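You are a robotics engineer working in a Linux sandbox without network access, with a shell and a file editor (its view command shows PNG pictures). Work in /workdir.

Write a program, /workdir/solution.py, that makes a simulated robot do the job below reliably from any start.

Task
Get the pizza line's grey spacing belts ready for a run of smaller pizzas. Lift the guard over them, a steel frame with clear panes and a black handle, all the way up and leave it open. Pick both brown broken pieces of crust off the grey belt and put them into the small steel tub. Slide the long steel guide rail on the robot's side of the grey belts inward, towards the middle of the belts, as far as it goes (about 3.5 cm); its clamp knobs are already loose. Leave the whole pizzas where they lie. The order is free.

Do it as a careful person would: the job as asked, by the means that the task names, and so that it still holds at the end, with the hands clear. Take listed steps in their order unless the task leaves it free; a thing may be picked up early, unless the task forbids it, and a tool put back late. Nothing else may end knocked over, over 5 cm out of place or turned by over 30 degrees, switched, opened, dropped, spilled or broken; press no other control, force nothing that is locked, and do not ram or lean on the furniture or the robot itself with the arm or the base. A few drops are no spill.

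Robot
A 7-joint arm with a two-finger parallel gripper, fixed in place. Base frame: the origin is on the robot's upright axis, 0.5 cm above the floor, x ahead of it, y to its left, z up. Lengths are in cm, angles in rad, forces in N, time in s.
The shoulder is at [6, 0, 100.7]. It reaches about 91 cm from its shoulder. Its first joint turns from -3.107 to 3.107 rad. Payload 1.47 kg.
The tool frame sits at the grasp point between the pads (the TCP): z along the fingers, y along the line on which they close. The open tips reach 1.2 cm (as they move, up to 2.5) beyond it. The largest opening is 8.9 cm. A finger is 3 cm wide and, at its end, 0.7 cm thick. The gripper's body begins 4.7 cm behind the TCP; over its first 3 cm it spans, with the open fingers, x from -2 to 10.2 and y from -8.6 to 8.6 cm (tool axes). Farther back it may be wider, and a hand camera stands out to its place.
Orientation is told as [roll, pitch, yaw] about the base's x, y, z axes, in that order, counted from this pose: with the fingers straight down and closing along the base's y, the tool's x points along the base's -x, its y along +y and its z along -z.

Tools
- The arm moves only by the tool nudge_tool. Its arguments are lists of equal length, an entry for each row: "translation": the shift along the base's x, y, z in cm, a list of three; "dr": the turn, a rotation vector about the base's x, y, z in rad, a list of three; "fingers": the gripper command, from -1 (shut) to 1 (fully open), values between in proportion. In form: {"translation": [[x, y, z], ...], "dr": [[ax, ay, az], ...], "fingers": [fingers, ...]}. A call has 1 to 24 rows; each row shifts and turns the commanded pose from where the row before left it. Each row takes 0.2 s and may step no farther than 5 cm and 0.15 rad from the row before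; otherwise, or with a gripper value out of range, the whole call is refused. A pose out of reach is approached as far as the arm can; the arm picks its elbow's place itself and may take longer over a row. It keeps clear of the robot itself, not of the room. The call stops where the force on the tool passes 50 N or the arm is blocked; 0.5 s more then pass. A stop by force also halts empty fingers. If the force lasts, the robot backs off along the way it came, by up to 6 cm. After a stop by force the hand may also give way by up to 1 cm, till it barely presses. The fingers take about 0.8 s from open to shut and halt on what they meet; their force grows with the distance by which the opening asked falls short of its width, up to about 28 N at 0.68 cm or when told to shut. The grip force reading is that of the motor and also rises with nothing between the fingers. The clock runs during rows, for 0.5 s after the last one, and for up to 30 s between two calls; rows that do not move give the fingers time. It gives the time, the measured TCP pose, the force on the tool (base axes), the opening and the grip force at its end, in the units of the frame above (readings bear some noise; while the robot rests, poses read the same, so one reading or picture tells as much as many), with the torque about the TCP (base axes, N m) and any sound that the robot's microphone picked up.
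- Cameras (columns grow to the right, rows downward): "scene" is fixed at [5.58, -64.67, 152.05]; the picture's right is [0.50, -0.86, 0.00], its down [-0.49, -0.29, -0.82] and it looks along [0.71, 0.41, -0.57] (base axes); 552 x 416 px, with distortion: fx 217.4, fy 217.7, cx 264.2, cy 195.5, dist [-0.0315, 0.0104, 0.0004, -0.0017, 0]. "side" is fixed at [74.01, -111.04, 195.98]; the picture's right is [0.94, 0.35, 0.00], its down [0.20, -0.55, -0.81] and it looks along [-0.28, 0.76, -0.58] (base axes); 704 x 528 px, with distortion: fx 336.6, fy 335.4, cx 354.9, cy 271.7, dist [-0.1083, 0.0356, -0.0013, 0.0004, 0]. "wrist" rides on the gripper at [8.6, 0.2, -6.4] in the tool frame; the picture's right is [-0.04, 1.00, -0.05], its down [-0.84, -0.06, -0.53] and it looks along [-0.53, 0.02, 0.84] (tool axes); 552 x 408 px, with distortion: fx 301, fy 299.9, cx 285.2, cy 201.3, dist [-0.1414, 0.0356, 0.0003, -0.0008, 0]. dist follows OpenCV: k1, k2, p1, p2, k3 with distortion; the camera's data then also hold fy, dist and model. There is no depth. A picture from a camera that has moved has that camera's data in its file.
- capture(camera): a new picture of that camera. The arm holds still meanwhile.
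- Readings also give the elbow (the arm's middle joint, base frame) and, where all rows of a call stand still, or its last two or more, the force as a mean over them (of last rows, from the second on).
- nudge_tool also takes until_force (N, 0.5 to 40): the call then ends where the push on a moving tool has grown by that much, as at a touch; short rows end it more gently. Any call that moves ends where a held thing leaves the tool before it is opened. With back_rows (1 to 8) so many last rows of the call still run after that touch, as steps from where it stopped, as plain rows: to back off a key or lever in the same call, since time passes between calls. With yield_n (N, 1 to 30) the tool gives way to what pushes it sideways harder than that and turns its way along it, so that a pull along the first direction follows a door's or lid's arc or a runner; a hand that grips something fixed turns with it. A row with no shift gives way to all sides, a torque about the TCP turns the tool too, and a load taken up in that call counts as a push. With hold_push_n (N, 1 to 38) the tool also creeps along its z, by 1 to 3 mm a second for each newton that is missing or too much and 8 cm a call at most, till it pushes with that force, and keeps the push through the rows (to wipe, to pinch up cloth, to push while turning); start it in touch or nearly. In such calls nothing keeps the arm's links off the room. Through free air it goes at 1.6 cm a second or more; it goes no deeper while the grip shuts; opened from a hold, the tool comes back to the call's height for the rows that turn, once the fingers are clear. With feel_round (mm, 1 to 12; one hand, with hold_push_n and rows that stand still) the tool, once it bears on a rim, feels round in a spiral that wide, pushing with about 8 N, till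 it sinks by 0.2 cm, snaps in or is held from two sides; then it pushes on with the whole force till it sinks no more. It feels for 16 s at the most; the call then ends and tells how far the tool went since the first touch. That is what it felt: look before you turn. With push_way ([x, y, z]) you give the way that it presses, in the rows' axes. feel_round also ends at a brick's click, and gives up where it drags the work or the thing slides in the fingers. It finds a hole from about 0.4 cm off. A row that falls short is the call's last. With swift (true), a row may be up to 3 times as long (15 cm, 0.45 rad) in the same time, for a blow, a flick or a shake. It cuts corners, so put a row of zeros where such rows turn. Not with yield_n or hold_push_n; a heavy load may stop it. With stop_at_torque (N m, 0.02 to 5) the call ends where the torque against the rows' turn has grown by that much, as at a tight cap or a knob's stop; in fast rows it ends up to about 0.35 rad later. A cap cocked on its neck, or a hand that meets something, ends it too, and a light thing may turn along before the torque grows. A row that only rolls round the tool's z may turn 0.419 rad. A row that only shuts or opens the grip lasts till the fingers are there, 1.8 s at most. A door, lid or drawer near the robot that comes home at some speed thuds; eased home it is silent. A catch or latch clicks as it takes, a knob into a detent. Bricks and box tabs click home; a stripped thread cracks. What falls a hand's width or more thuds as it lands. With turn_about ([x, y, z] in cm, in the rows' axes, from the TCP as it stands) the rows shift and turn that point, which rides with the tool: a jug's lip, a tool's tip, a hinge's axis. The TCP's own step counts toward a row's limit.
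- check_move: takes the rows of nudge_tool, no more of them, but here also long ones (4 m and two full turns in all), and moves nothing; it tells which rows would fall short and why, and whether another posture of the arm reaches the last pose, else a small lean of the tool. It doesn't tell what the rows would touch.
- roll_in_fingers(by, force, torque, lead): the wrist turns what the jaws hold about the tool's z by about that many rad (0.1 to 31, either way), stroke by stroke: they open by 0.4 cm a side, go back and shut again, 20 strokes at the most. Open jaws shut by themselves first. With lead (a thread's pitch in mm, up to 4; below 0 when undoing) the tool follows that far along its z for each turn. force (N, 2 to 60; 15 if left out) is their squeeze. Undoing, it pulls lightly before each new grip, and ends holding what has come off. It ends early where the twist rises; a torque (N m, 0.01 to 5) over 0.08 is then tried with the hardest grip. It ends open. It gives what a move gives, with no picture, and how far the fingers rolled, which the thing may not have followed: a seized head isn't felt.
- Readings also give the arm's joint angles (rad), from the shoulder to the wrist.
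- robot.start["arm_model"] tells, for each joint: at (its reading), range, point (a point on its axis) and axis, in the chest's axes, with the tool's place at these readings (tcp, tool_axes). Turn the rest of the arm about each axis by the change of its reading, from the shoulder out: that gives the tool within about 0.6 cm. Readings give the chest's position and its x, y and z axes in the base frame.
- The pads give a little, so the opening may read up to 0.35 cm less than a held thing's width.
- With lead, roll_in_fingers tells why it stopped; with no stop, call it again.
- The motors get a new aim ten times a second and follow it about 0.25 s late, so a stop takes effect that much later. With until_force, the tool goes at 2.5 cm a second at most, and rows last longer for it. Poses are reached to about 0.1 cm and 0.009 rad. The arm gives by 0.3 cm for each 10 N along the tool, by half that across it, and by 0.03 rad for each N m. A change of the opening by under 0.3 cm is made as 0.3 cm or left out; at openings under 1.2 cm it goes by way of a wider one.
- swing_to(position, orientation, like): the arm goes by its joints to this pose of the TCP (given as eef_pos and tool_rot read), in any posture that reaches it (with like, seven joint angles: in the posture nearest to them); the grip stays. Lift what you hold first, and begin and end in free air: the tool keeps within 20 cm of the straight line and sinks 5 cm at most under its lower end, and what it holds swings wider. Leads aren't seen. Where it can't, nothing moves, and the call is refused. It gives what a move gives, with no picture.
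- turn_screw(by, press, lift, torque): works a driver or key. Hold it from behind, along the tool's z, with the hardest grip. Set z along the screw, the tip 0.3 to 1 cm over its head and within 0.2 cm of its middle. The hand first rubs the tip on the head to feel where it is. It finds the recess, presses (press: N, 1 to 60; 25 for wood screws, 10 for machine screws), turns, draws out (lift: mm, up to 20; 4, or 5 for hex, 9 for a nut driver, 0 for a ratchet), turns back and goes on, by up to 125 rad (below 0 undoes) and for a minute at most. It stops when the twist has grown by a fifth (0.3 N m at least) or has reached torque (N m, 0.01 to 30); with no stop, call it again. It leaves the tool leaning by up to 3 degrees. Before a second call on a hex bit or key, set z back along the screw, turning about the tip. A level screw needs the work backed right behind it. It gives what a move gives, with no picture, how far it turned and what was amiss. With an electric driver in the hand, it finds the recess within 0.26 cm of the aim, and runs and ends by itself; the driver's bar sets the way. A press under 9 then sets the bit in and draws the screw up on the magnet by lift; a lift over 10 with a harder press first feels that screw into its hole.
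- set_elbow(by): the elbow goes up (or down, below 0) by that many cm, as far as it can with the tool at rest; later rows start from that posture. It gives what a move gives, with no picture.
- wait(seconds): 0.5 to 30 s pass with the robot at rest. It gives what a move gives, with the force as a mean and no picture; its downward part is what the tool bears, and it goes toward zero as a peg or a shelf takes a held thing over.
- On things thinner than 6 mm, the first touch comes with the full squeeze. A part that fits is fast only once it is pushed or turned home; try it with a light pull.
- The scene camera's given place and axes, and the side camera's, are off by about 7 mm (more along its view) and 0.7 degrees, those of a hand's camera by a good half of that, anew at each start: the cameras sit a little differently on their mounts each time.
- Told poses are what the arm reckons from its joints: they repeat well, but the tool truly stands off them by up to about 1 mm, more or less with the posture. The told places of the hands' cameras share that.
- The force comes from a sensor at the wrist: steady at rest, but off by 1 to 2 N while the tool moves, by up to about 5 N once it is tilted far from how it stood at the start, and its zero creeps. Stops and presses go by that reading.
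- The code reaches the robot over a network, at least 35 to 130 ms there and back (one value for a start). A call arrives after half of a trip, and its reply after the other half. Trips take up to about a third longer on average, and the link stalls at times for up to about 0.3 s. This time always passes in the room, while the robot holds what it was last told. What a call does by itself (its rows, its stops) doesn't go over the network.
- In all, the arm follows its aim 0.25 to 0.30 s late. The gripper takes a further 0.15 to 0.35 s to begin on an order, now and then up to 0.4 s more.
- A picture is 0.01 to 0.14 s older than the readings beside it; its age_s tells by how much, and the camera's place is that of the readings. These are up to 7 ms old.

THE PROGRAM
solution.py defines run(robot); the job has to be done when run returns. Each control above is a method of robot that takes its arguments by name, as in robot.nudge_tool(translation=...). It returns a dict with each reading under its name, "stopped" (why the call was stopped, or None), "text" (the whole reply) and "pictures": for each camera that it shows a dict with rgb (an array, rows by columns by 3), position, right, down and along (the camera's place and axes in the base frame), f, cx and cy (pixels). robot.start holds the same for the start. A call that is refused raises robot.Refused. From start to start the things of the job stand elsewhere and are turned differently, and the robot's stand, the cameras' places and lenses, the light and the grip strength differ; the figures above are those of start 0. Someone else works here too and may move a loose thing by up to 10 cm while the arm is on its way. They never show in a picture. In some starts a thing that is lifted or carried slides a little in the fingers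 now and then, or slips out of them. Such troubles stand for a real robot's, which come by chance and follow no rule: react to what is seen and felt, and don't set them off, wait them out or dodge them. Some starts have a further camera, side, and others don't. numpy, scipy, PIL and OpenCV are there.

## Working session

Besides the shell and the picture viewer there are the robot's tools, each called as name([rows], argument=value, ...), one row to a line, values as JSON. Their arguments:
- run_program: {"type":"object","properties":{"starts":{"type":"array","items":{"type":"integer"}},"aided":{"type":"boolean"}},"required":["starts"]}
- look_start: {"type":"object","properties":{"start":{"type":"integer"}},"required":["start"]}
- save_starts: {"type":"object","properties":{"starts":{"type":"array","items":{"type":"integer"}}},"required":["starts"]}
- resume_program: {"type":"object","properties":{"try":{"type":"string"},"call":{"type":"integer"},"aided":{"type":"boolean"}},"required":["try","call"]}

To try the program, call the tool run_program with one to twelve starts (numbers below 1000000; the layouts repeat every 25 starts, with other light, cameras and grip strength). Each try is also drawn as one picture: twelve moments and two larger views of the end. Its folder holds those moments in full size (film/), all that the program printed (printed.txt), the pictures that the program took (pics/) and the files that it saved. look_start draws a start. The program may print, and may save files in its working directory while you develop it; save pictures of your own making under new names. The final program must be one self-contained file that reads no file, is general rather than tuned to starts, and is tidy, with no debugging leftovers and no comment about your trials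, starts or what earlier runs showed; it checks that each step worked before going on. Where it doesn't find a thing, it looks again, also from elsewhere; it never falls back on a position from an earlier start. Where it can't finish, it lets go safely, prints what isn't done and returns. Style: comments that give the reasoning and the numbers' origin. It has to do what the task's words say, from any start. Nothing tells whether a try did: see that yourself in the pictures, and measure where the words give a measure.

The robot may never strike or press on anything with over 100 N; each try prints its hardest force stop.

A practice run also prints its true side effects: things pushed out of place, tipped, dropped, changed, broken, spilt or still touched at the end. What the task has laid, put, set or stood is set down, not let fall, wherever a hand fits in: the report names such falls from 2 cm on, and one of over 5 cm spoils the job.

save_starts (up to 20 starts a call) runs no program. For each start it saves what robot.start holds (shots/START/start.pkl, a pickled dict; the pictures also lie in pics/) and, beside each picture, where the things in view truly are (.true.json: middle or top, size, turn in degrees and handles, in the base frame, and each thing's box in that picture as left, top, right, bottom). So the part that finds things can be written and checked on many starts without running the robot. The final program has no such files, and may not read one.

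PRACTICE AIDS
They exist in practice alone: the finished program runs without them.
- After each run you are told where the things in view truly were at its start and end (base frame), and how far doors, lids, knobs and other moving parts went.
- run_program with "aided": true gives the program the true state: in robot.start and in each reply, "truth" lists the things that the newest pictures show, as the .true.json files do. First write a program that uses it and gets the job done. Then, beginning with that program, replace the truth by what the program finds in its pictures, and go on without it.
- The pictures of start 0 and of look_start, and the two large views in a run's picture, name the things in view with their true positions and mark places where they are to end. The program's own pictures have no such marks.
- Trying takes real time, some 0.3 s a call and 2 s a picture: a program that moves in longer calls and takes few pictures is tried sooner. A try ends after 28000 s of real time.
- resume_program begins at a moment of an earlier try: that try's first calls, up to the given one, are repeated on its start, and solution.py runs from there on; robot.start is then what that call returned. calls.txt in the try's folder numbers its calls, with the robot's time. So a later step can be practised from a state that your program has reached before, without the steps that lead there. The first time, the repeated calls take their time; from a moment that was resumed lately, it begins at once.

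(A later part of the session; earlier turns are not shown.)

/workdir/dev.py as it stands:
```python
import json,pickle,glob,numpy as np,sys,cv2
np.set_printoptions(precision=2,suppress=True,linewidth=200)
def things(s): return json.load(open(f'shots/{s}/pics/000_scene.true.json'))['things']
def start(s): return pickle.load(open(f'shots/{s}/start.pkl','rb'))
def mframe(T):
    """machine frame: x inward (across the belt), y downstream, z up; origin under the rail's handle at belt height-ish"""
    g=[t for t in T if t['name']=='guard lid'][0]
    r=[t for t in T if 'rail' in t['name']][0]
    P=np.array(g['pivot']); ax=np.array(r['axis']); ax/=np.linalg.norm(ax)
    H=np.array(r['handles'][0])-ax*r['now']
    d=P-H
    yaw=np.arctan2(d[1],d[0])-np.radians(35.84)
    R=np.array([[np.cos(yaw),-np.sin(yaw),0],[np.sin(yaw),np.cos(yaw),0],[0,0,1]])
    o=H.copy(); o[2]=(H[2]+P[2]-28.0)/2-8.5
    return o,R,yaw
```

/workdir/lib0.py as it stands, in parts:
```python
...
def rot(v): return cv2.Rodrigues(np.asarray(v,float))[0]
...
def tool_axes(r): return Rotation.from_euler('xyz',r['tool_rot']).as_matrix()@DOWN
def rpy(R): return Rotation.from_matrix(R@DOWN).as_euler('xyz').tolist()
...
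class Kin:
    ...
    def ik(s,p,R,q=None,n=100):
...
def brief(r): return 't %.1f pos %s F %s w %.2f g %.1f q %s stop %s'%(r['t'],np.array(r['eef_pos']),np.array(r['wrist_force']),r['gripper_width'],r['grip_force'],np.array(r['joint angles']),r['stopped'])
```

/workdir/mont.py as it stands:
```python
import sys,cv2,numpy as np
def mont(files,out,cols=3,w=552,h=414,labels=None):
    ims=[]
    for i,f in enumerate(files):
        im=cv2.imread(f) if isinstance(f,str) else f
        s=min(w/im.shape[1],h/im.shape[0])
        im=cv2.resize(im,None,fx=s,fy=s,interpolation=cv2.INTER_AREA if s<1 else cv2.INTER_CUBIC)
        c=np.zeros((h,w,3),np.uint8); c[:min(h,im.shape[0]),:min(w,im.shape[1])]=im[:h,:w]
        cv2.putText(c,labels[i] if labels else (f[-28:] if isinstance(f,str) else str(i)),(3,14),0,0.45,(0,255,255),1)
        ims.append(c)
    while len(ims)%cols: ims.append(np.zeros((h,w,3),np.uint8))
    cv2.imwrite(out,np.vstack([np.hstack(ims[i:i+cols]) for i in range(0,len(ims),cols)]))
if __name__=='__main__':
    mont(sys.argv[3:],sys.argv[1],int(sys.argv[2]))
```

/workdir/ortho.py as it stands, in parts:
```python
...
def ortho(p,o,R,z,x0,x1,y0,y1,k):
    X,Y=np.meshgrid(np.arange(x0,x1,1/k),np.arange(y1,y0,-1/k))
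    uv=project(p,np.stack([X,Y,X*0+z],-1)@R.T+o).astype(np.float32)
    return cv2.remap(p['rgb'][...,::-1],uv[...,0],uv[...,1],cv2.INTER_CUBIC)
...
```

```bash
cd /workdir; ls runs/003_start12 runs/003_start12/pics; head -c 4500 runs/003_start12/printed.txt; python3 mont.py tmp/a.png 3 $(ls runs/003_start12/pics/*wrist.png | sed -n 1,9p);  python3 mont.py tmp/b.png 3 $(ls runs/003_start12/pics/*wrist.png | sed -n 10,18p)
```

```text
runs/003_start12:
calls.txt
film
film.png
log.pkl
pics
printed.txt
solution.py

runs/003_start12/pics:
000_scene.json
000_scene.png
000_side.json
000_side.png
000_wrist.json
000_wrist.png
003_wrist.json
003_wrist.png
005_wrist.json
005_wrist.png
008_wrist.json
008_wrist.png
010_wrist.json
010_wrist.png
013_wrist.json
013_wrist.png
016_wrist.json
016_wrist.png
018_wrist.json
018_wrist.png
021_wrist.json
021_wrist.png
023_wrist.json
023_wrist.png
027_wrist.json
027_wrist.png
029_wrist.json
029_wrist.png
031_wrist.json
031_wrist.png
view (-15, -45, 35) 30 70 [-0.71 -1.07 -0.39  2.48  0.57  0.79 -0.99] 0.00026401230452285197
t 5.9 pos [ 25.65 -28.24 125.78] F [-1.5  0.2 -0.9] w 8.90 g 0.0 q [-1.69 -0.38 -0.04  2.06 -1.92 -1.39  1.52] stop None
t: 5.9
eef_pos: [25.65, -28.24, 125.78]
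tool_rot: [0.0, 1.225, 2.838]
wrist_force: [-1.5, 0.2, -0.9]
wrist_torque: [0.04, -0.25, -0.06]
gripper_width: 8.9
grip_force: 0.0
joint angles: [-1.689, -0.38, -0.038, 2.061, -1.918, -1.391, 1.517]
elbow: [6.49, 5.96, 129.91]
chest position: [0.01, -0.01, 100.71]
chest axes: [[1.0, 0.0, 0.0], [0.0, 1.0, 0.0], [0.0, 0.0, 1.0]]
dict_keys(['stopped', 'text', 't', 'eef_pos', 'tool_rot', 'wrist_force', 'wrist_torque', 'gripper_width', 'grip_force', 'joint angles', 'elbow', 'chest position', 'chest axes', 'truth', 'pictures'])
taken
dict_keys(['stopped', 'text', 'taken', 'truth', 'pictures'])
view (5, -65, 25) 0 30 [-1.26  0.05 -0.08  1.62  0.29  1.03 -0.61] 2.9330711308638127e-06
t 9.9 pos [ 24.37 -56.54 115.79] F [-0.5  0.  -0.5] w 8.90 g 0.1 q [-1.27  0.06 -0.07  1.61  0.29  1.03 -0.61] stop None
view (0, -35, 25) 45 70 [-0.16 -0.55 -0.66  2.35  1.06  0.56 -1.59] 1.6929510574139017e-06
t 11.9 pos [ 43.19 -32.57 115.79] F [-1.9 -0.1 -0.8] w 8.90 g 0.2 q [-0.14 -0.56 -0.67  2.35  1.05  0.55 -1.59] stop None
view (10, -35, 20) 70 80 [-0.62  0.33 -0.63  1.78  1.57  1.61 -2.05] 1.6550672817668823e-06
t 14.0 pos [ 49.89 -40.03 110.79] F [-1.4 -0.4 -0.7] w 8.90 g 0.1 q [-0.61  0.33 -0.63  1.77  1.57  1.61 -2.05] stop None
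view (22, -35, 18) 100 90 [-1.04  1.43 -1.19  0.25  2.86  2.16 -1.48] 0.21967665171297676
refused it found no way there; nothing moved
view (15, -32, 10) 60 90 [-0.55  0.55 -0.6   1.87  1.98  1.57 -2.3 ] 3.0639505934719825e-06
t 15.4 pos [ 55.46 -41.75 100.83] F [-2.  -0.1 -1.7] w 8.90 g 0.1 q [-0.58  0.55 -0.57  1.87  1.96  1.56 -2.3 ] stop None
view (-5, -22, 20) 10 70 [-1.18 -0.65  0.65  2.74 -0.37 -0.31  0.71] 6.7520354599131895e-06
t 19.6 pos [ 49.37 -20.08 110.78] F [-1.8 -0.1 -0.4] w 8.90 g 0.0 q [-1.17 -0.65  0.65  2.74 -0.31 -0.3   0.67] stop None
view (-8, -20, 12) 15 90 [-2.15 -0.45  1.96  2.87  0.39 -1.32  0.34] 5.240851191939879e-06
t 23.1 pos [ 48.82 -16.65 102.8 ] F [-2.1 -0.1 -0.9] w 8.90 g 0.0 q [ 0.37 -0.56 -0.65  2.85 -2.72  0.98  2.55] stop None
view (-20, -22, 15) 50 90 [ 0.29 -0.84 -1.31  3.14 -0.87 -0.83 -0.38] 0.19646691006205386
t 25.1 pos [ 39.26  -9.02 105.82] F [-2.2 -0.1 -1. ] w 8.90 g 0.0 q [ 0.33 -1.51 -1.31  2.92 -2.84  0.08  1.54] stop None
view (-25, -17, 5) 90 70 [ 0.37 -1.11 -1.12  3.02  0.53  0.45 -1.78] 9.142500330664932e-05
t 29.8 pos [39.59 -2.   95.82] F [-1.3 -0.4 -0.6] w 8.90 g 0.1 q [ 0.38 -1.12 -1.12  3.02  0.52  0.45 -1.77] stop None
view (-40, -10, 5) 45 80 [ 2.79  2.04  3.03  3.14  3.03 -0.69  2.73] 0.9533509788273934
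refused it found no way there; nothing moved
view (-42, 6, 0) 0 80 [ 0.28  0.78  1.    1.98 -1.53  2.14  2.64] 1.375644551227805e-05
t 35.7 pos [45.11 26.08 90.81] F [-1.8 -0.2 -0.3] w 8.90 g 0.0 q [ 0.27  0.79  1.01  1.98 -1.54  2.15  2.64] stop None
view (-42, 6, 15) 0 70 [ 0.19  0.24  0.99  1.94 -1.22  1.84  2.25] 4.275861166622071e-06
t 37.3 pos [ 45.12  26.1  105.81] F [-1.8  0.1 -0.9] w 8.90 g 0.0 q [ 0.24  0.23  0.94  1.94 -1.2   1.81  2.24] stop None
view (-42, -10, 30) 30 90 [ 0.09 -1.42  0.69  2.79 -0.71  0.63  1.36] 5.077396646052652e-07
t 39.7 pos [ 33.28  15.27 120.77] F [-2.   0.2 -1. ] w 8.90 g 0.1 q [ 0.55 -1.11  0.5   2.73 -1.18  1.05  1.68] stop None
t: 41.1
eef_pos: [33.29, 15.26, 121.83]
tool_rot: [-0.939, 1.567, 1.894]
wrist_force: [-2.0, -0.1, -0.8]
wrist_torque: [0.09, -0.17, 0.0]
gripper_width: 4.45
grip_force: 0.0
joint angles: [0.541, -1.103, 0.489, 2.705, -1.178, 1.051, 1.658]
elbow: [-15.88, -10.28, 118.0]
joints allow a turn about the tool's z of: [1.571, -4.712]
chest position: [0.01, -0.01, 100.71]
chest axes: [[1.0, 0.0, 0.0], [0.0, 1.0, 0.0], [0.0, 0.0, 1.0]] dict_keys(['stopped', 'text', 't', 'eef_pos', 'tool_rot', 'wrist_force', 'wrist_torque', 'gripper_width', 'grip_force', 'joint angles', 'elbow', "joints allow a turn about the tool's z of", 'chest position', 'chest axes', 'truth', 'pictures']) []
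{'stopped': None, 'text': 'would fall short: row 2 (row 2: the arm is stretched; short by 2.0 cm and 0.0 rad; no clear posture reaches the last pose from here)', 'wou
```

View /workdir/tmp/a.png

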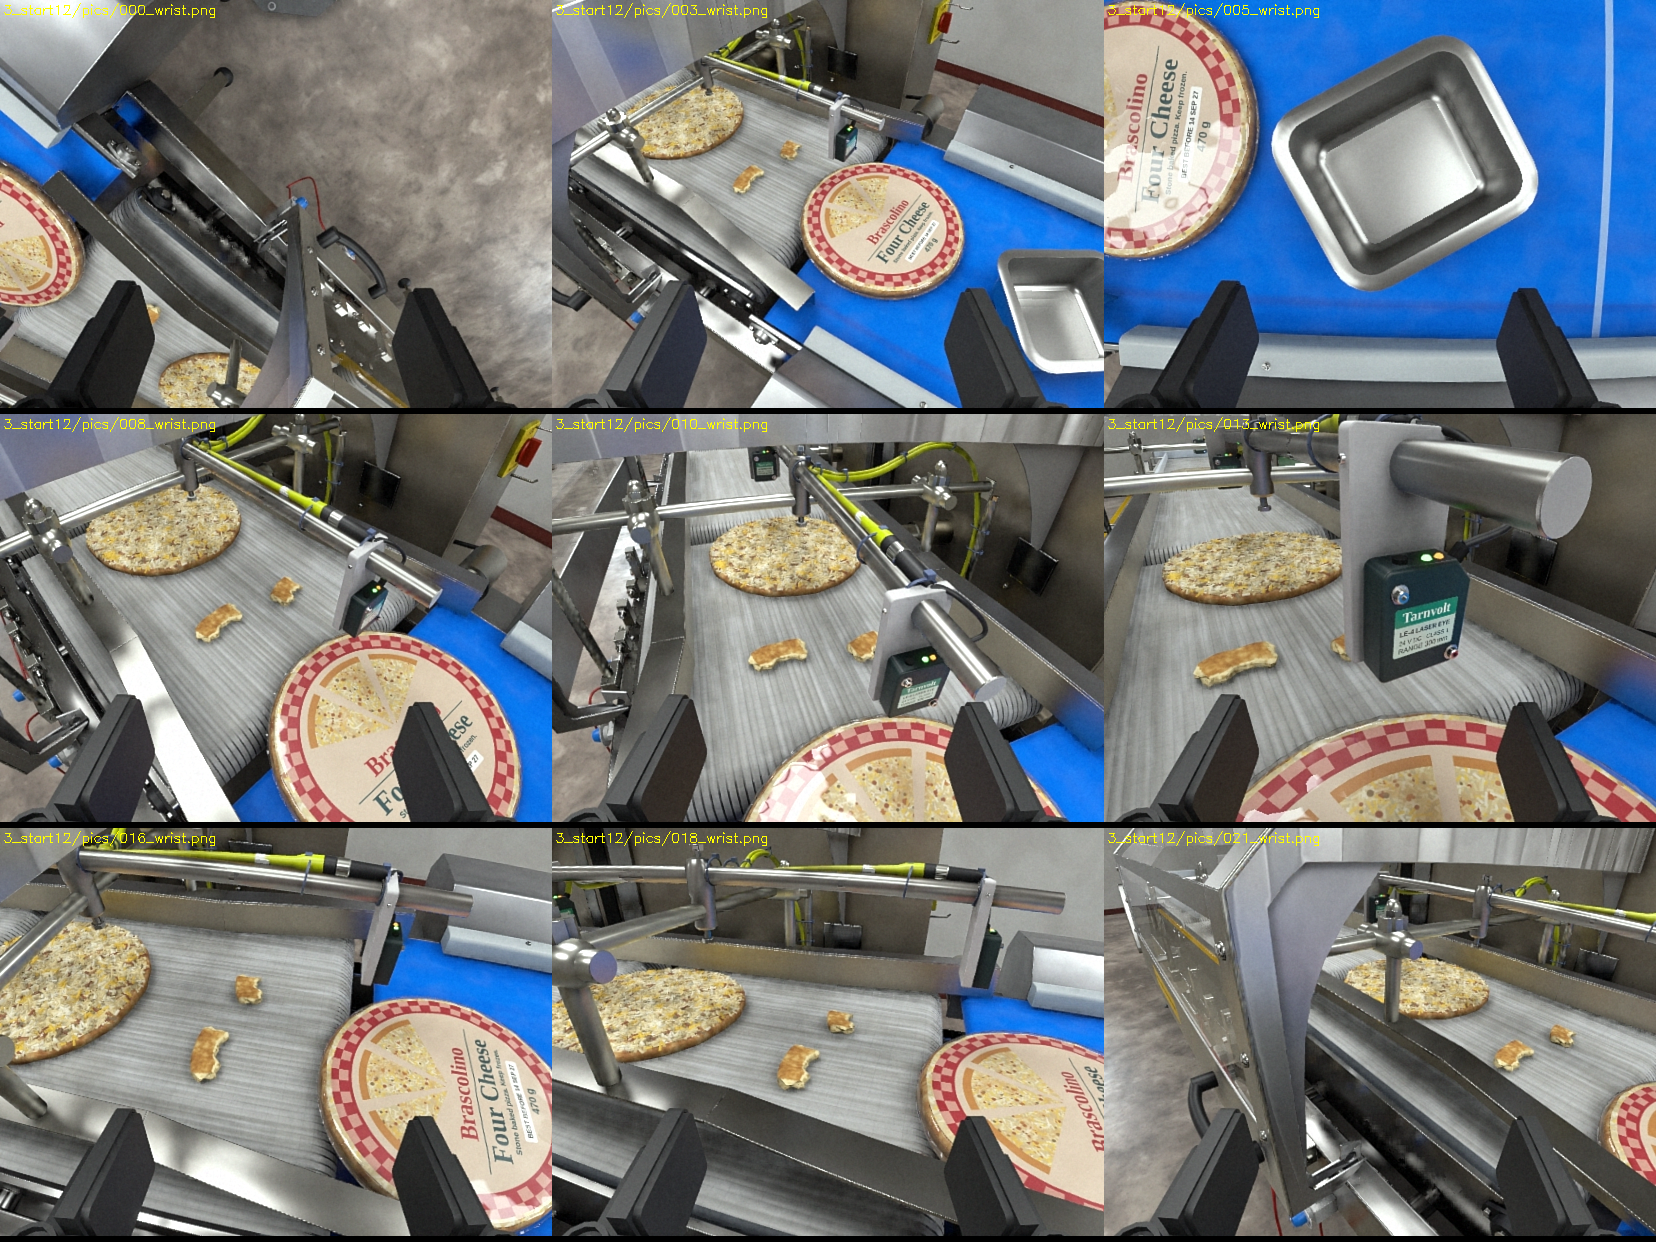

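View /workdir/tmp/b.png

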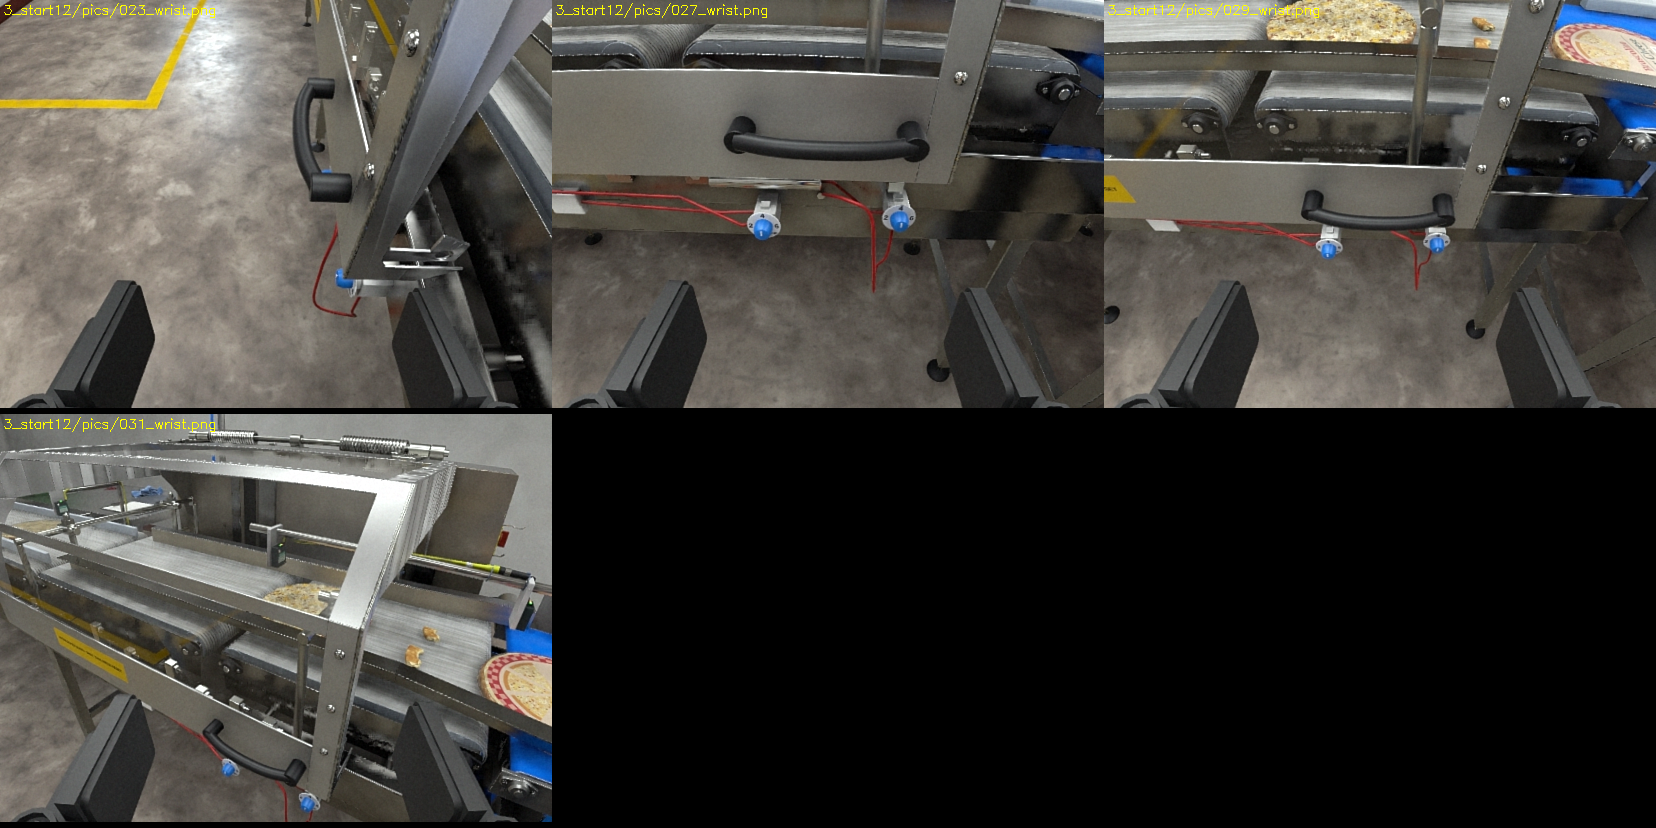

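```bash
cd /workdir; cat >> dev.py <<'E'
def project(p,P):
    P=np.asarray(P,float)
    Q=(P-np.array(p['position']))@np.array([p['right'],p['down'],p['along']]).T
    x=Q[...,0]/Q[...,2];y=Q[...,1]/Q[...,2]
    k1,k2,p1,p2,k3=p['dist'];r2=x*x+y*y
    g=1+k1*r2+k2*r2*r2+k3*r2**3
    u=p['f']*(x*g+2*p1*x*y+p2*(r2+2*x*x))+p['cx'];v=p['fy']*(y*g+p1*(r2+2*y*y)+2*p2*x*y)+p['cy']
    bad=(Q[...,2]<=0)|(r2>4)
    return np.stack([np.where(bad,-1e4,u),np.where(bad,-1e4,v)],-1)
def loadpic(f,s=None):
    p=json.load(open(f[:-4]+'.json')); p['rgb']=cv2.imread(f)[...,::-1].copy()
    for k in ('position','right','down','along','dist'): p[k]=np.array(p[k],float)
    if s is not None:
        o,R,_=mframe(things(s) if isinstance(s,int) else s)
        p['position']=(p['position']-o)@R
        for k in ('right','down','along'): p[k]=p[k]@R
    return p
def ray(p,uv):
    K=np.array([[p['f'],0,p['cx']],[0,p['fy'],p['cy']],[0,0,1]])
    n=cv2.undistortPointsIter(np.array(uv,float).reshape(-1,1,2),K,p['dist'],None,None,(3,50,1e-9))[0,0]
    d=n[0]*p['right']+n[1]*p['down']+p['along']; return d/np.linalg.norm(d)
def tri(obs):
    A=np.zeros((3,3));b=np.zeros(3)
    for p,uv in obs:
        d=ray(p,uv);N=np.eye(3)-np.outer(d,d);A+=N;b+=N@p['position']
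    X=np.linalg.solve(A,b)
    return X,np.array([np.linalg.norm(project(p,X)-uv) for p,uv in obs]).round(1)
def onplane(p,uv,val,ax=2):
    d=ray(p,uv); return p['position']+d*(val-p['position'][ax])/d[ax]
E
cat > t1.py <<'E'
from dev import *
P={n:loadpic('runs/003_start12/pics/%03d_wrist.png'%n,12) for n in (0,3,5,8,10,13,16,18,21,23,27,29,31)}
def T(name,d): print(name,*tri([(P[k],v) for k,v in d.items()]))
T('rod end',{10:(440,276),13:(461,83),16:(471,77),18:(512,75),8:(436,186)})
T('plate bl',{13:(243,246),16:(362,155),18:(408,157),10:(321,286)})
T('plate tl',{13:(238,9),16:(387,52),18:(433,52),10:(330,178)})
T('eye br',{13:(351,248),10:(389,292)})
T('screw',{16:(99,92),18:(156,110),10:(249,107),13:(160,94)})
T('post bottom',{18:(61,252),16:(38,280),21:(289,188)})
T('stub',{18:(50,139),21:(310,122),8:(60,138),10:(84,114)})
T('knobtop',{21:(287,68),8:(36,86),10:(82,68)})
T('cable conn',{16:(345,40),18:(390,44),8:(333,106)})
T('handle near end',{27:(366,149),29:(339,214),31:(295,362),23:(312,187)})
T('handle far end',{27:(182,140),29:(206,210),31:(210,318),23:(310,90)})
T('handle mid',{27:(275,151),29:(272,222),31:(240,346),23:(301,130)})
T('knob1',{27:(347,222),29:(333,244),31:(306,390),23:(340,279)})
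T('knob2',{27:(210,230),29:(224,250),31:(228,356)})
T('guard corner',{27:(398,183),29:(370,230),31:(328,387),23:(346,277),21:(205,381)})
T('guard screw1',{27:(409,78),29:(380,170),31:(324,337),23:(369,171),21:(159,307)})
T('guard screw2',{29:(400,102),31:(330,294),23:(412,42),21:(139,232)})
T('guard screw3',{29:(432,5),31:(340,240),21:(115,121)})
T('guard knee',{31:(364,213),21:(124,62)})
T('rail end top-in',{3:(261,294),0:(58,173)})
T('rail end top-out',{3:(247,308),0:(47,183)})
T('rail end top-in',{3:(261,294),0:(47,183)})
T('rail end top-out',{3:(247,308),0:(58,173)})
for k in P: print(k,P[k]['position'])
E
python3 t1.py; python3 -c "
import cv2,numpy as np
a=[cv2.resize(cv2.imread('runs/003_start12/pics/%03d_wrist.png'%n),None,fx=1.7,fy=1.7,interpolation=cv2.INTER_CUBIC) for n in (3,10,18,21)]
cv2.imwrite('tmp/a.png',np.vstack([np.hstack(a[:2]),np.hstack(a[2:])]))"
```

```text
rod end [ 18.75 -33.29  18.21] [3.1 4.8 1.6 2.7 1.3]
plate bl [ 16.76 -26.2    9.96] [4.2 2.3 2.7 5.1]
plate tl [ 16.69 -26.    19.55] [4.4 8.6 4.  5.7]
eye br [ 21.14 -28.76   9.96] [4.2 2.7]
screw [19.14  1.99 11.41] [4.1 1.5 1.  2.3]
post bottom [0.83 0.57 4.85] [2.7 0.2 1.8]
stub [ 0.21 -3.02 14.83] [7.  4.  1.7 6.1]
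knobtop [ 0.73  1.36 18.82] [4.2 6.2 2.5]
cable conn [ 18.78 -22.68  19.62] [2.5 2.2 1.6]
handle near end [-21.77  -1.33  -3.82] [4.  4.3 2.6 5.4]
handle far end [-21.33  14.34  -4.1 ] [1.  2.7 1.1 4.1]
handle mid [-22.92   6.62  -3.97] [3.5 2.6 3.3 2.7]
knob1 [-17.49  -2.57 -16.85] [0.8 2.7 1.5 4.5]
knob2 [-18.25  14.16 -17.82] [1.  2.  1.2]
guard corner [-18.32  -6.53 -10.28] [ 3.3  3.6  3.1  6.4 12.9]
guard screw1 [-19.21  -4.66   1.43] [2.1 2.1 1.1 0.9 2.1]
guard screw2 [-19.1   -4.54   9.71] [1.  0.9 3.2 0.9]
guard screw3 [-19.06  -4.62  18.08] [3.5 0.3 3.2]
guard knee [-18.37  -6.55  21.88] [0.2 0.4]
rail end top-in [ -1.65 -35.08   1.31] [7.  7.8]
rail end top-out [ -5.33 -35.18   6.71] [1. 1.]
rail end top-in [ -2.15 -35.31   3.85] [3.  3.4]
rail end top-out [ -4.97 -34.96   4.4 ] [3.  3.4]
0 [-35.24 -29.8   38.43]
3 [-17.42 -46.33  45.9 ]
5 [  9.97 -64.97  35.11]
8 [ -1.97 -36.88  35.93]
10 [  8.37 -39.32  30.26]
13 [ 11.86 -37.48  19.33]
16 [ -7.72 -22.41  30.92]
18 [-14.06 -21.65  21.33]
21 [-24.11 -26.72  24.39]
23 [-25.09 -19.73  15.95]
27 [-46.6    6.05  10.29]
29 [-44.67   6.02  25.94]
31 [-47.47 -13.12  39.36]
```

View /workdir/tmp/a.png

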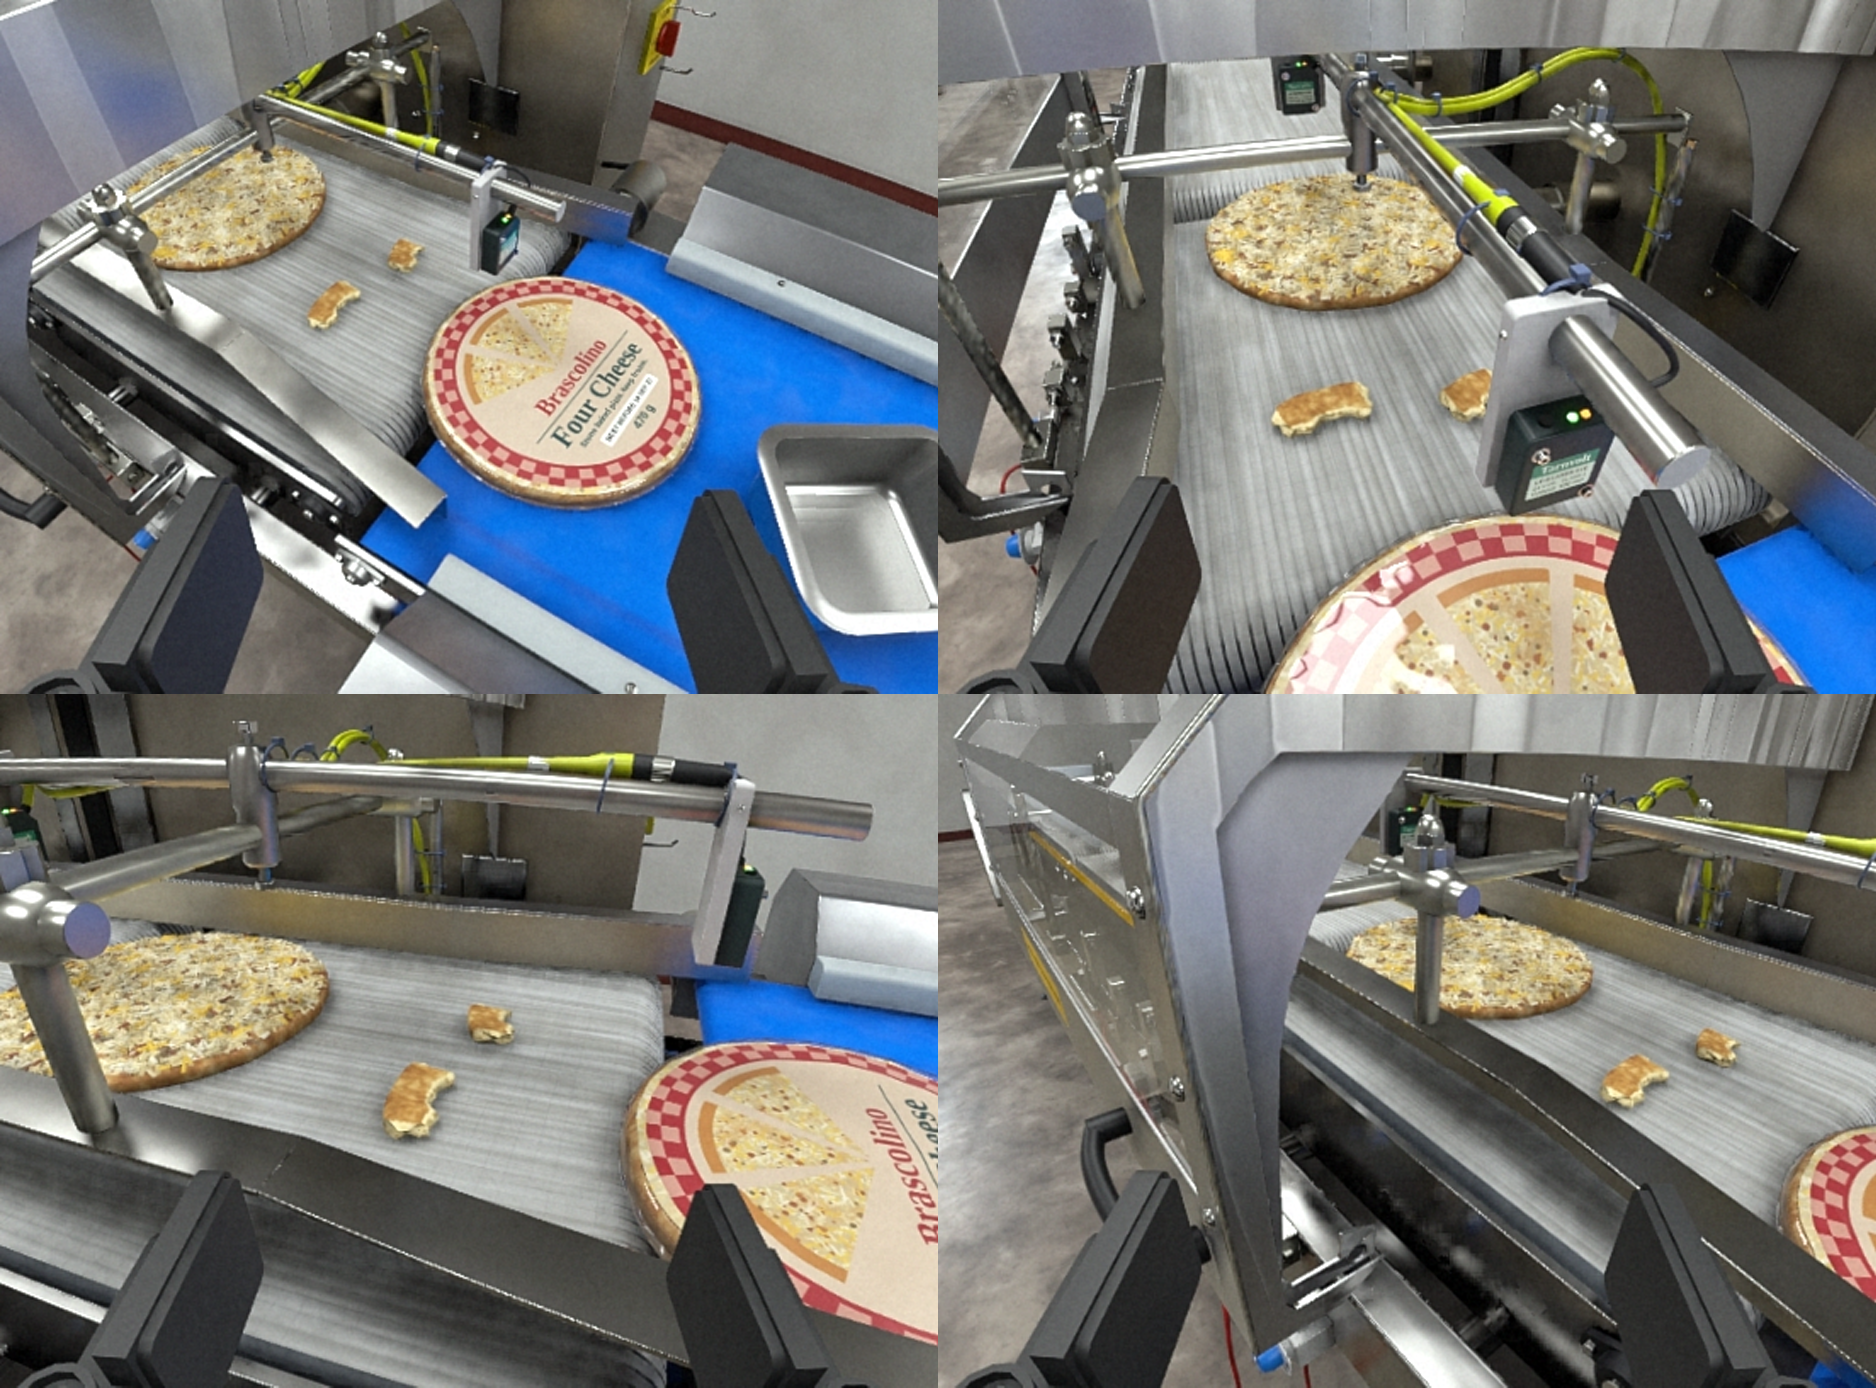

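```bash
cd /workdir; cat > ex2.py <<'E'
def run(robot):
    st=robot.start; K=Kin(st); o,M,yaw=mframe(st['truth'])
    c=st['pictures']['scene']
    r_,d_,a_=c['right'],c['down'],c['along']
    log=[]
    def go(P,R,q=None):
        q,e=K.ik(P,R,q)
        try: r=robot.swing_to(position=P.tolist(),orientation=rpy(R),like=q.tolist())
        except robot.Refused as x: print('refused',x); return
        print(brief(r)); return r
    def grip(f): return robot.nudge_tool(translation=[[0,0,0]],dr=[[0,0,0]],fingers=[f])
    def snap(r,cams=('scene',)):
        for k in cams: log.append((r,k,robot.capture(camera=k)['pictures'][k]))
    for x,z,dist in ((-d_,r_,24),(-a_,r_,30),(a_,r_,24)):
        R=Rotation.from_matrix(np.column_stack([x,np.cross(z,x),z])).as_matrix()
        r=go(c['position']+a_*dist+z*7+(d_*4 if x@d_<-.5 else 0),R)
        if r is None: continue
        for f in (1,0.1,-0.4):
            snap(grip(f))
    pickle.dump((o,M,log),open('log.pkl','wb'))
E
cat lib0.py ex2.py > solution.py
```

```text
(no output)
```

run_program(starts=[13], aided=true)

```text
start 13: the program ran to its end; ended at 24 s after 21 calls; force stops 0; side effects: none; picture: runs/004_start13/film.png
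truly, at the start (base frame, cm): guard lid middle [106.7, 11.5, 115.1], turned to -0.0 degrees (shut 0.0, open 52.0); piece of crust middle [70.0, -28.8, 90.4]; scrap tub middle [33.0, -72.8, 93.6], turned 44.0 degrees; piece of crust middle [76.8, -37.6, 90.3]; aisle side guide rail middle [90.9, 10.8, 96.5], slid to 0.0 (shut 0.0, open 3.5)
truly, at the end (base frame, cm): guard lid middle [106.7, 11.5, 115.1], turned to -0.0 degrees (shut 0.0, open 52.0); piece of crust middle [70.0, -28.8, 90.4]; scrap tub middle [33.0, -72.8, 93.6], turned 44.0 degrees; piece of crust middle [76.8, -37.6, 90.3]; aisle side guide rail middle [90.9, 10.8, 96.5], slid to 0.0 (shut 0.0, open 3.5)
truly, parts that move: guard lid turns from 0 (shut) to 52 (open) degrees: -0 at the start, -0 to -0 on the way, -0 at the end; aisle side guide rail slides from 0 (shut) to 35 (open) mm: 0 at the start, 0 to 0 on the way, 0 at the end
t 5.0 pos [ 20.04 -51.65 131.34] F [ 0.2 -0.7  0.2] w 8.88 g 0.0 q [-2.52 -0.42  0.69  2.13 -1.07 -0.76  0.4 ] stop None
t 11.5 pos [ 26.56 -49.1  129.51] F [ 0.2 -0.8  0.3] w 2.67 g 0.0 q [-1.04 -0.36 -0.03  2.38  0.3  -0.46  0.45] stop None
t 19.4 pos [ 22.8  -50.56 134.03] F [ 0.4 -0.3  0.6] w 2.67 g 0.0 q [-1.52 -0.36  0.02  2.18 -0.89 -0.39 -1.57] stop None
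```

```bash
cd /workdir; cat > t2.py <<'E'
from dev import *
from lib0 import tool_axes
o,M,log=pickle.load(open('runs/004_start13/log.pkl','rb'))
def view(i,ax,off,a0,a1,z0=-34,z1=4,k=22):
    r,_,p=log[i]; R=tool_axes(r); t=np.array(r['eef_pos'])
    Z,A=np.meshgrid(np.arange(z0,z1,1/k),np.arange(a1,a0,-1/k))
    P=np.stack([A,A*0+off,Z] if ax==0 else [A*0+off,A,Z],-1)@R.T+t
    uv=project(p,P).astype(np.float32)
    im=cv2.remap(p['rgb'][...,::-1],uv[...,0],uv[...,1],cv2.INTER_CUBIC)
    im=((im/255.)**0.6*255).astype(np.uint8)
    for z in range(z0,z1,2):
        cv2.putText(im,str(z),(int((z-z0)*k)-10,12),0,0.4,(0,0,255),1)
        for a in range(a0,a1,2): cv2.circle(im,(int((z-z0)*k),int((a1-a)*k)),1,(0,255,0),-1)
    for a in range(a0,a1,2): cv2.putText(im,str(a),(0,int((a1-a)*k)+4),0,0.4,(0,0,255),1)
    print(i,(p['position']-t)@R,r['gripper_width'])
    return im
a=np.hstack([view(2,0,0,-10,14),view(0,0,0,-10,14)])
b=np.hstack([view(4,1,0,-10,10),view(5,1,0,-10,10)])
c=np.hstack([view(7,1,0,-10,10),view(4,1,9,-10,10)])
cv2.imwrite('tmp/a.png',np.vstack([a,b,c]))
E
python3 t2.py
```

```text
2 [ 3.98 24.04 -7.03] 2.67
0 [ 3.9  24.04 -7.04] 8.88
4 [29.93 -0.07 -7.13] 4.88
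5 [29.94 -0.06 -7.09] 2.67
7 [-24.01   0.1   -7.  ] 4.88
4 [29.93 -0.07 -7.13] 4.88
```

View /workdir/tmp/a.png

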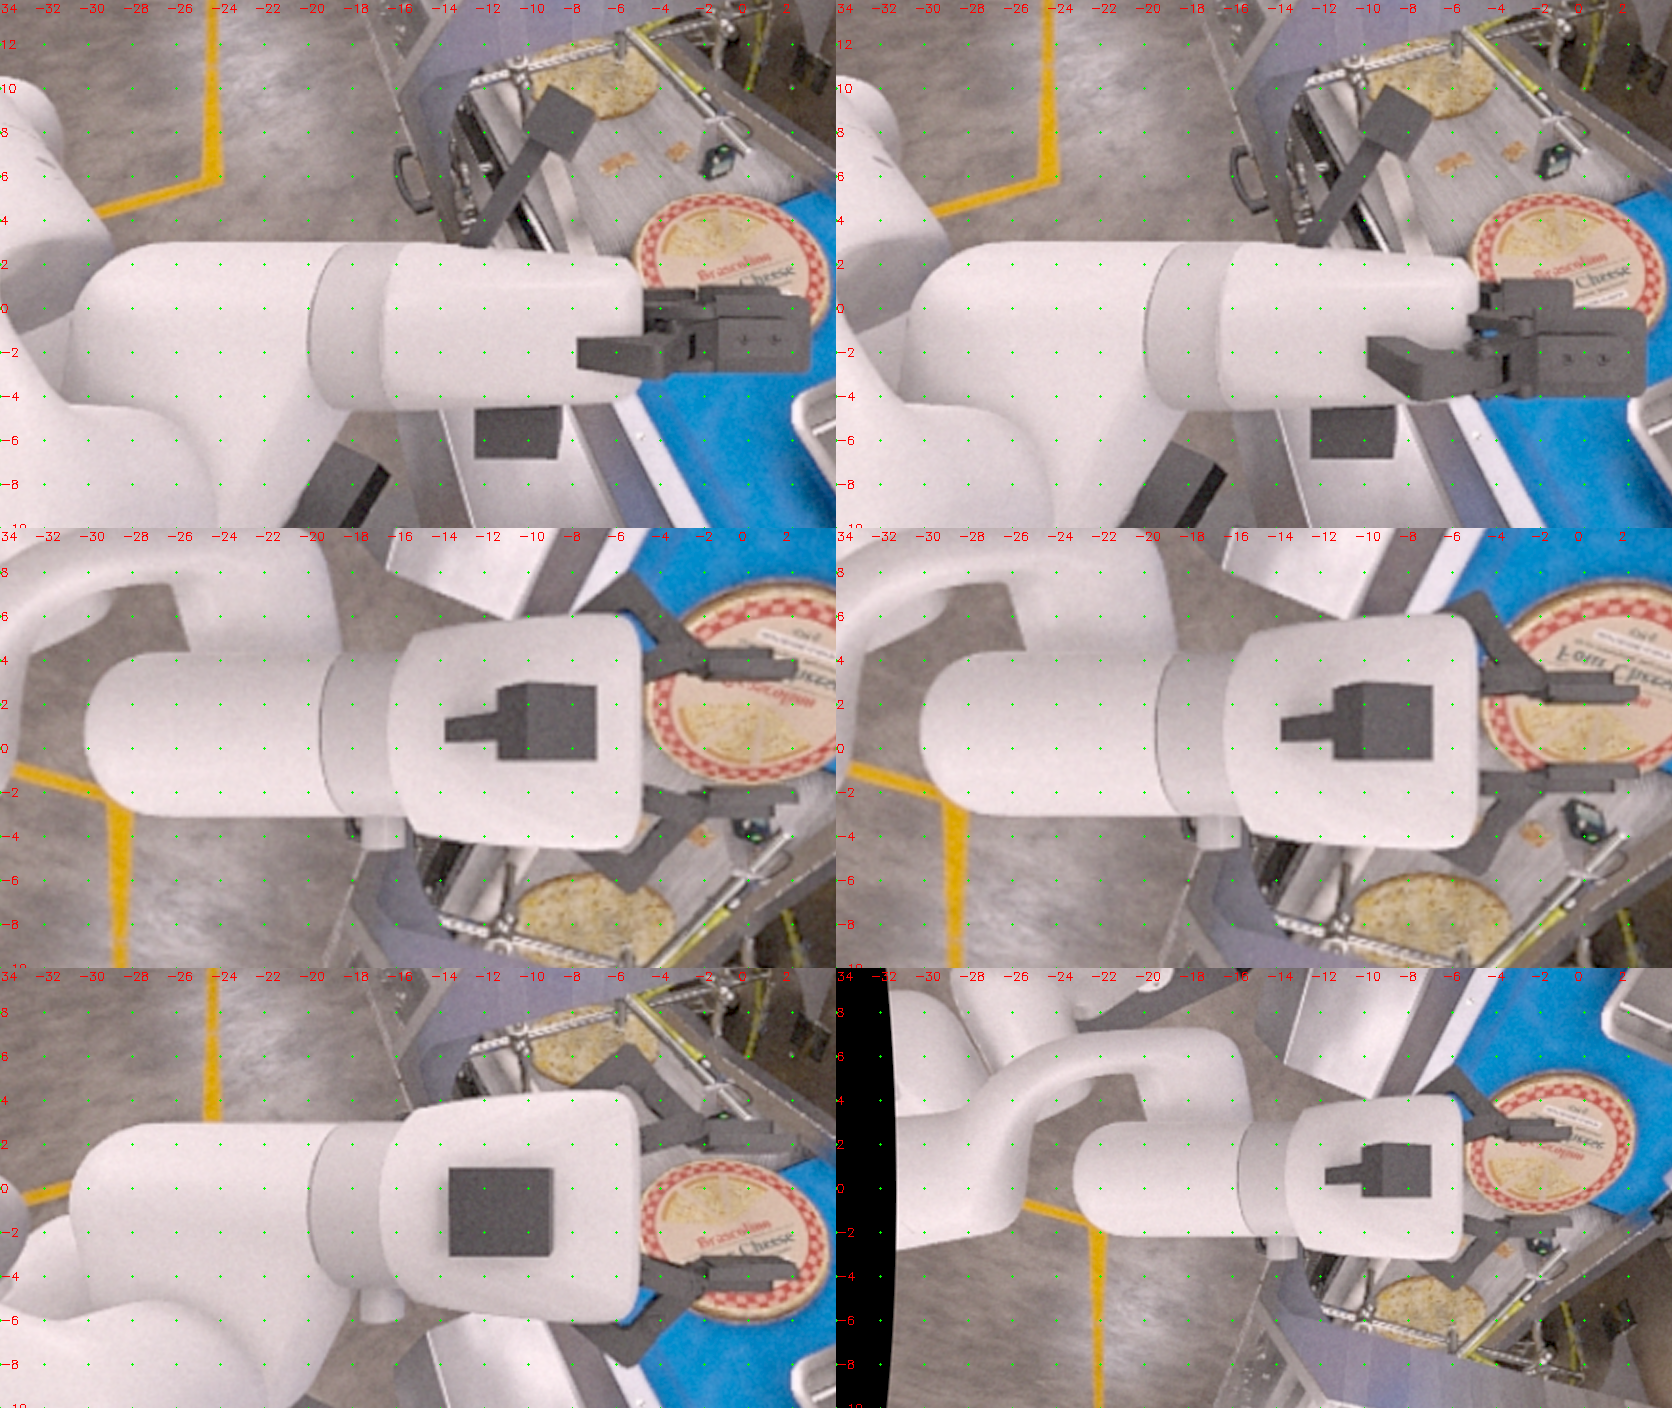

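```bash
cd /workdir; cat > ba.py <<'E'
from dev import *
from lib0 import rot
from scipy.optimize import least_squares
import itertools,time
def norm_pts(p,uv):
    K=np.array([[p['f'],0,p['cx']],[0,p['fy'],p['cy']],[0,0,1]])
    n=cv2.undistortPointsIter(np.array(uv,float).reshape(-1,1,2),K,p['dist'],None,None,(3,50,1e-9))[:,0]
    n=np.c_[n,np.ones(len(n))]; return n/np.linalg.norm(n,axis=1)[:,None]
def axes(p): return np.column_stack([p['right'],p['down'],p['along']])
def calib(P,verbose=True):
    sift=cv2.SIFT_create(contrastThreshold=0.03,enable_precise_upscale=True)
    F=[sift.detectAndCompute(cv2.cvtColor(p['rgb'],cv2.COLOR_RGB2GRAY),None) for p in P]
    A=[];B=[];I=[];J=[]
    for i,j in itertools.combinations(range(len(P)),2):
        m=[a for a,b in cv2.BFMatcher().knnMatch(F[i][1],F[j][1],k=2) if a.distance<.75*b.distance]
        if len(m)<4: continue
        A.append(norm_pts(P[i],[F[i][0][a.queryIdx].pt for a in m]));B.append(norm_pts(P[j],[F[j][0][a.trainIdx].pt for a in m]));I+=[i]*len(m);J+=[j]*len(m)
    A=np.vstack(A);B=np.vstack(B);I=np.array(I);J=np.array(J)
    Rs=np.array([axes(p) for p in P]);C=np.array([p['position'] for p in P])
    def gap(x,k=slice(None)):
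        R=Rs@rot(x[:3]);c=C+Rs@x[3:]
        a=np.einsum('nij,nj->ni',R[I[k]],A[k]);b=np.einsum('nij,nj->ni',R[J[k]],B[k]);d=c[J[k]]-c[I[k]]
        n=np.cross(a,b);s=np.linalg.norm(n,axis=1);n/=s[:,None]
        ta=np.sum(np.cross(d,b)*n,1)/s;tb=np.sum(np.cross(d,a)*n,1)/s
        return np.sum(d*n,1)/np.hypot(ta,tb)*300,ta,tb,s,c[I[k]]+a*ta[:,None]
    e,ta,tb,s,X=gap(np.zeros(6))
    k=(abs(e)<8)&(ta>12)&(tb>12)&(ta<150)&(s>.08)
    f=least_squares(lambda x:np.r_[gap(x,k)[0],x[:3]/.01*.3,x[3:]/.5*.3],np.zeros(6),loss='soft_l1',f_scale=.5,x_scale=[.01]*3+[.5]*3)
    f=least_squares(lambda x:np.r_[gap(x,k)[0],x[:3]/.01*.3,x[3:]/.5*.3],f.x,loss='cauchy',f_scale=.5,x_scale=[.01]*3+[.5]*3)
    e2=gap(f.x,k)
    if verbose: print(k.sum(),'before',np.median(abs(e[k])),'after',np.median(abs(e2[0])),'rot deg',np.degrees(f.x[:3]),'shift',f.x[3:])
    return f.x,e2
def fix(p,x):
    p=dict(p);R=axes(p);p['position']=p['position']+R@x[3:];p['right'],p['down'],p['along']=(R@rot(x[:3])).T;return p
if __name__=='__main__':
    P={n:loadpic('runs/003_start12/pics/%03d_wrist.png'%n,12) for n in (0,3,5,8,10,13,16,18,21,23,27,29,31)}
    t=time.time();x,e=calib(list(P.values()));print(time.time()-t)
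    X=e[4][abs(e[0])<.5]
    for c in ((17,-37),(19,15)):
        k=np.hypot(*(X[:,:2]-c).T)<13; print(c,k.sum(),np.percentile(X[k,2],[10,50,90]))
    for sub in ((0,3,5,8),(3,5,8,10,16),(0,3,8,16,18),(3,8,10,13,16,18)): calib([P[k] for k in sub])
    np.save('tmp/x12.npy',x)
E
python3 ba.py; sed -i 's/^def T(name/from ba import fix\nP={k:fix(p,np.load("tmp\/x12.npy")) for k,p in P.items()}\ndef T(name/; $d' t1.py; python3 t1.py
```

```text
990 before 0.8445611702883179 after 0.5470627806408941 rot deg [ 0.15  0.4  -0.21] shift [-0.09  0.38 -0.14]
1.4475798606872559
(17, -37) 195 [1.23 2.03 4.21]
(19, 15) 19 [-0.01  1.01  1.95]
179 before 0.6219037149525316 after 0.23510571155791432 rot deg [-0.16  0.47 -0.14] shift [-0.28  0.21 -0.  ]
399 before 0.6133984620464669 after 0.28940599288412805 rot deg [ 0.05  0.47 -0.31] shift [ 0.17 -0.42 -0.94]
448 before 0.8340808819594063 after 0.40656830771797836 rot deg [-0.14  0.27  0.05] shift [0.24 0.16 0.24]
648 before 0.5979466503022453 after 0.3951722310956934 rot deg [ 0.29  0.34 -0.51] shift [-0.08  0.15  0.09]
rod end [ 18.69 -33.54  18.07] [2.5 8.  2.2 1.9 1.3]
plate bl [ 16.73 -26.42   9.73] [5.9 2.2 2.9 5.5]
plate tl [ 16.62 -26.16  19.38] [5.3 9.1 3.2 5.2]
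eye br [ 21.21 -28.93   9.62] [5.7 3.7]
screw [19.21  2.06 11.07] [3.1 1.2 0.9 2.2]
post bottom [0.45 0.01 4.9 ] [3.3 0.8 1.6]
stub [ 0.13 -3.14 14.54] [5.3 2.7 1.4 5.5]
knobtop [ 0.64  1.12 18.6 ] [4.7 5.8 2. ]
cable conn [ 18.78 -22.81  19.46] [2.1 1.7 1.2]
handle near end [-21.72  -1.57  -4.13] [3.7 3.5 3.  4.7]
handle far end [-21.25  14.28  -4.48] [2.1 1.5 0.7 2.5]
handle mid [-22.85   6.48  -4.33] [2.6 1.5 2.4 1.5]
knob1 [-17.36  -2.89 -17.24] [0.9 1.9 0.9 2.7]
knob2 [-17.87  14.08 -18.74] [0.4 1.2 0.7]
guard corner [-18.27  -6.85 -10.55] [ 3.1  4.4  2.9  6.2 12.8]
guard screw1 [-19.2   -4.93   1.22] [1.8 2.3 0.5 0.8 1.5]
guard screw2 [-19.14  -4.8    9.53] [0.4 0.5 2.2 1.2]
guard screw3 [-19.15  -4.83  17.9 ] [1.9 0.7 1.8]
guard knee [-18.53  -6.81  21.67] [0.3 0.7]
rail end top-in [ -1.31 -35.04   0.79] [4.3 4.9]
rail end top-out [ -5.18 -35.16   6.5 ] [4.1 4.5]
rail end top-in [ -1.88 -35.28   3.48] [0.2 0.3]
rail end top-out [ -4.75 -34.93   4.08] [0.1 0.2]
```

```bash
cd /workdir; cat > ba2.py <<'E'
from ba import *
names=(0,3,5,8,10,13,16,18,21,23,27,29,31)
P=[loadpic('runs/003_start12/pics/%03d_wrist.png'%n,12) for n in names]
# dense matches on the plane of the wrapped pizza's label
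import ortho as O
k=12;B=(2,32,-52,-22,k)
G=[];V=[]
for p in P:
    im=O.ortho(p,np.zeros(3),np.eye(3),2.0,*B);G.append(im)
from mont import mont
mont(G[:9],'tmp/a.png',5,330,330,labels=[str(n) for n in names])
E
python3 ba2.py
```

```text
(no output)
```

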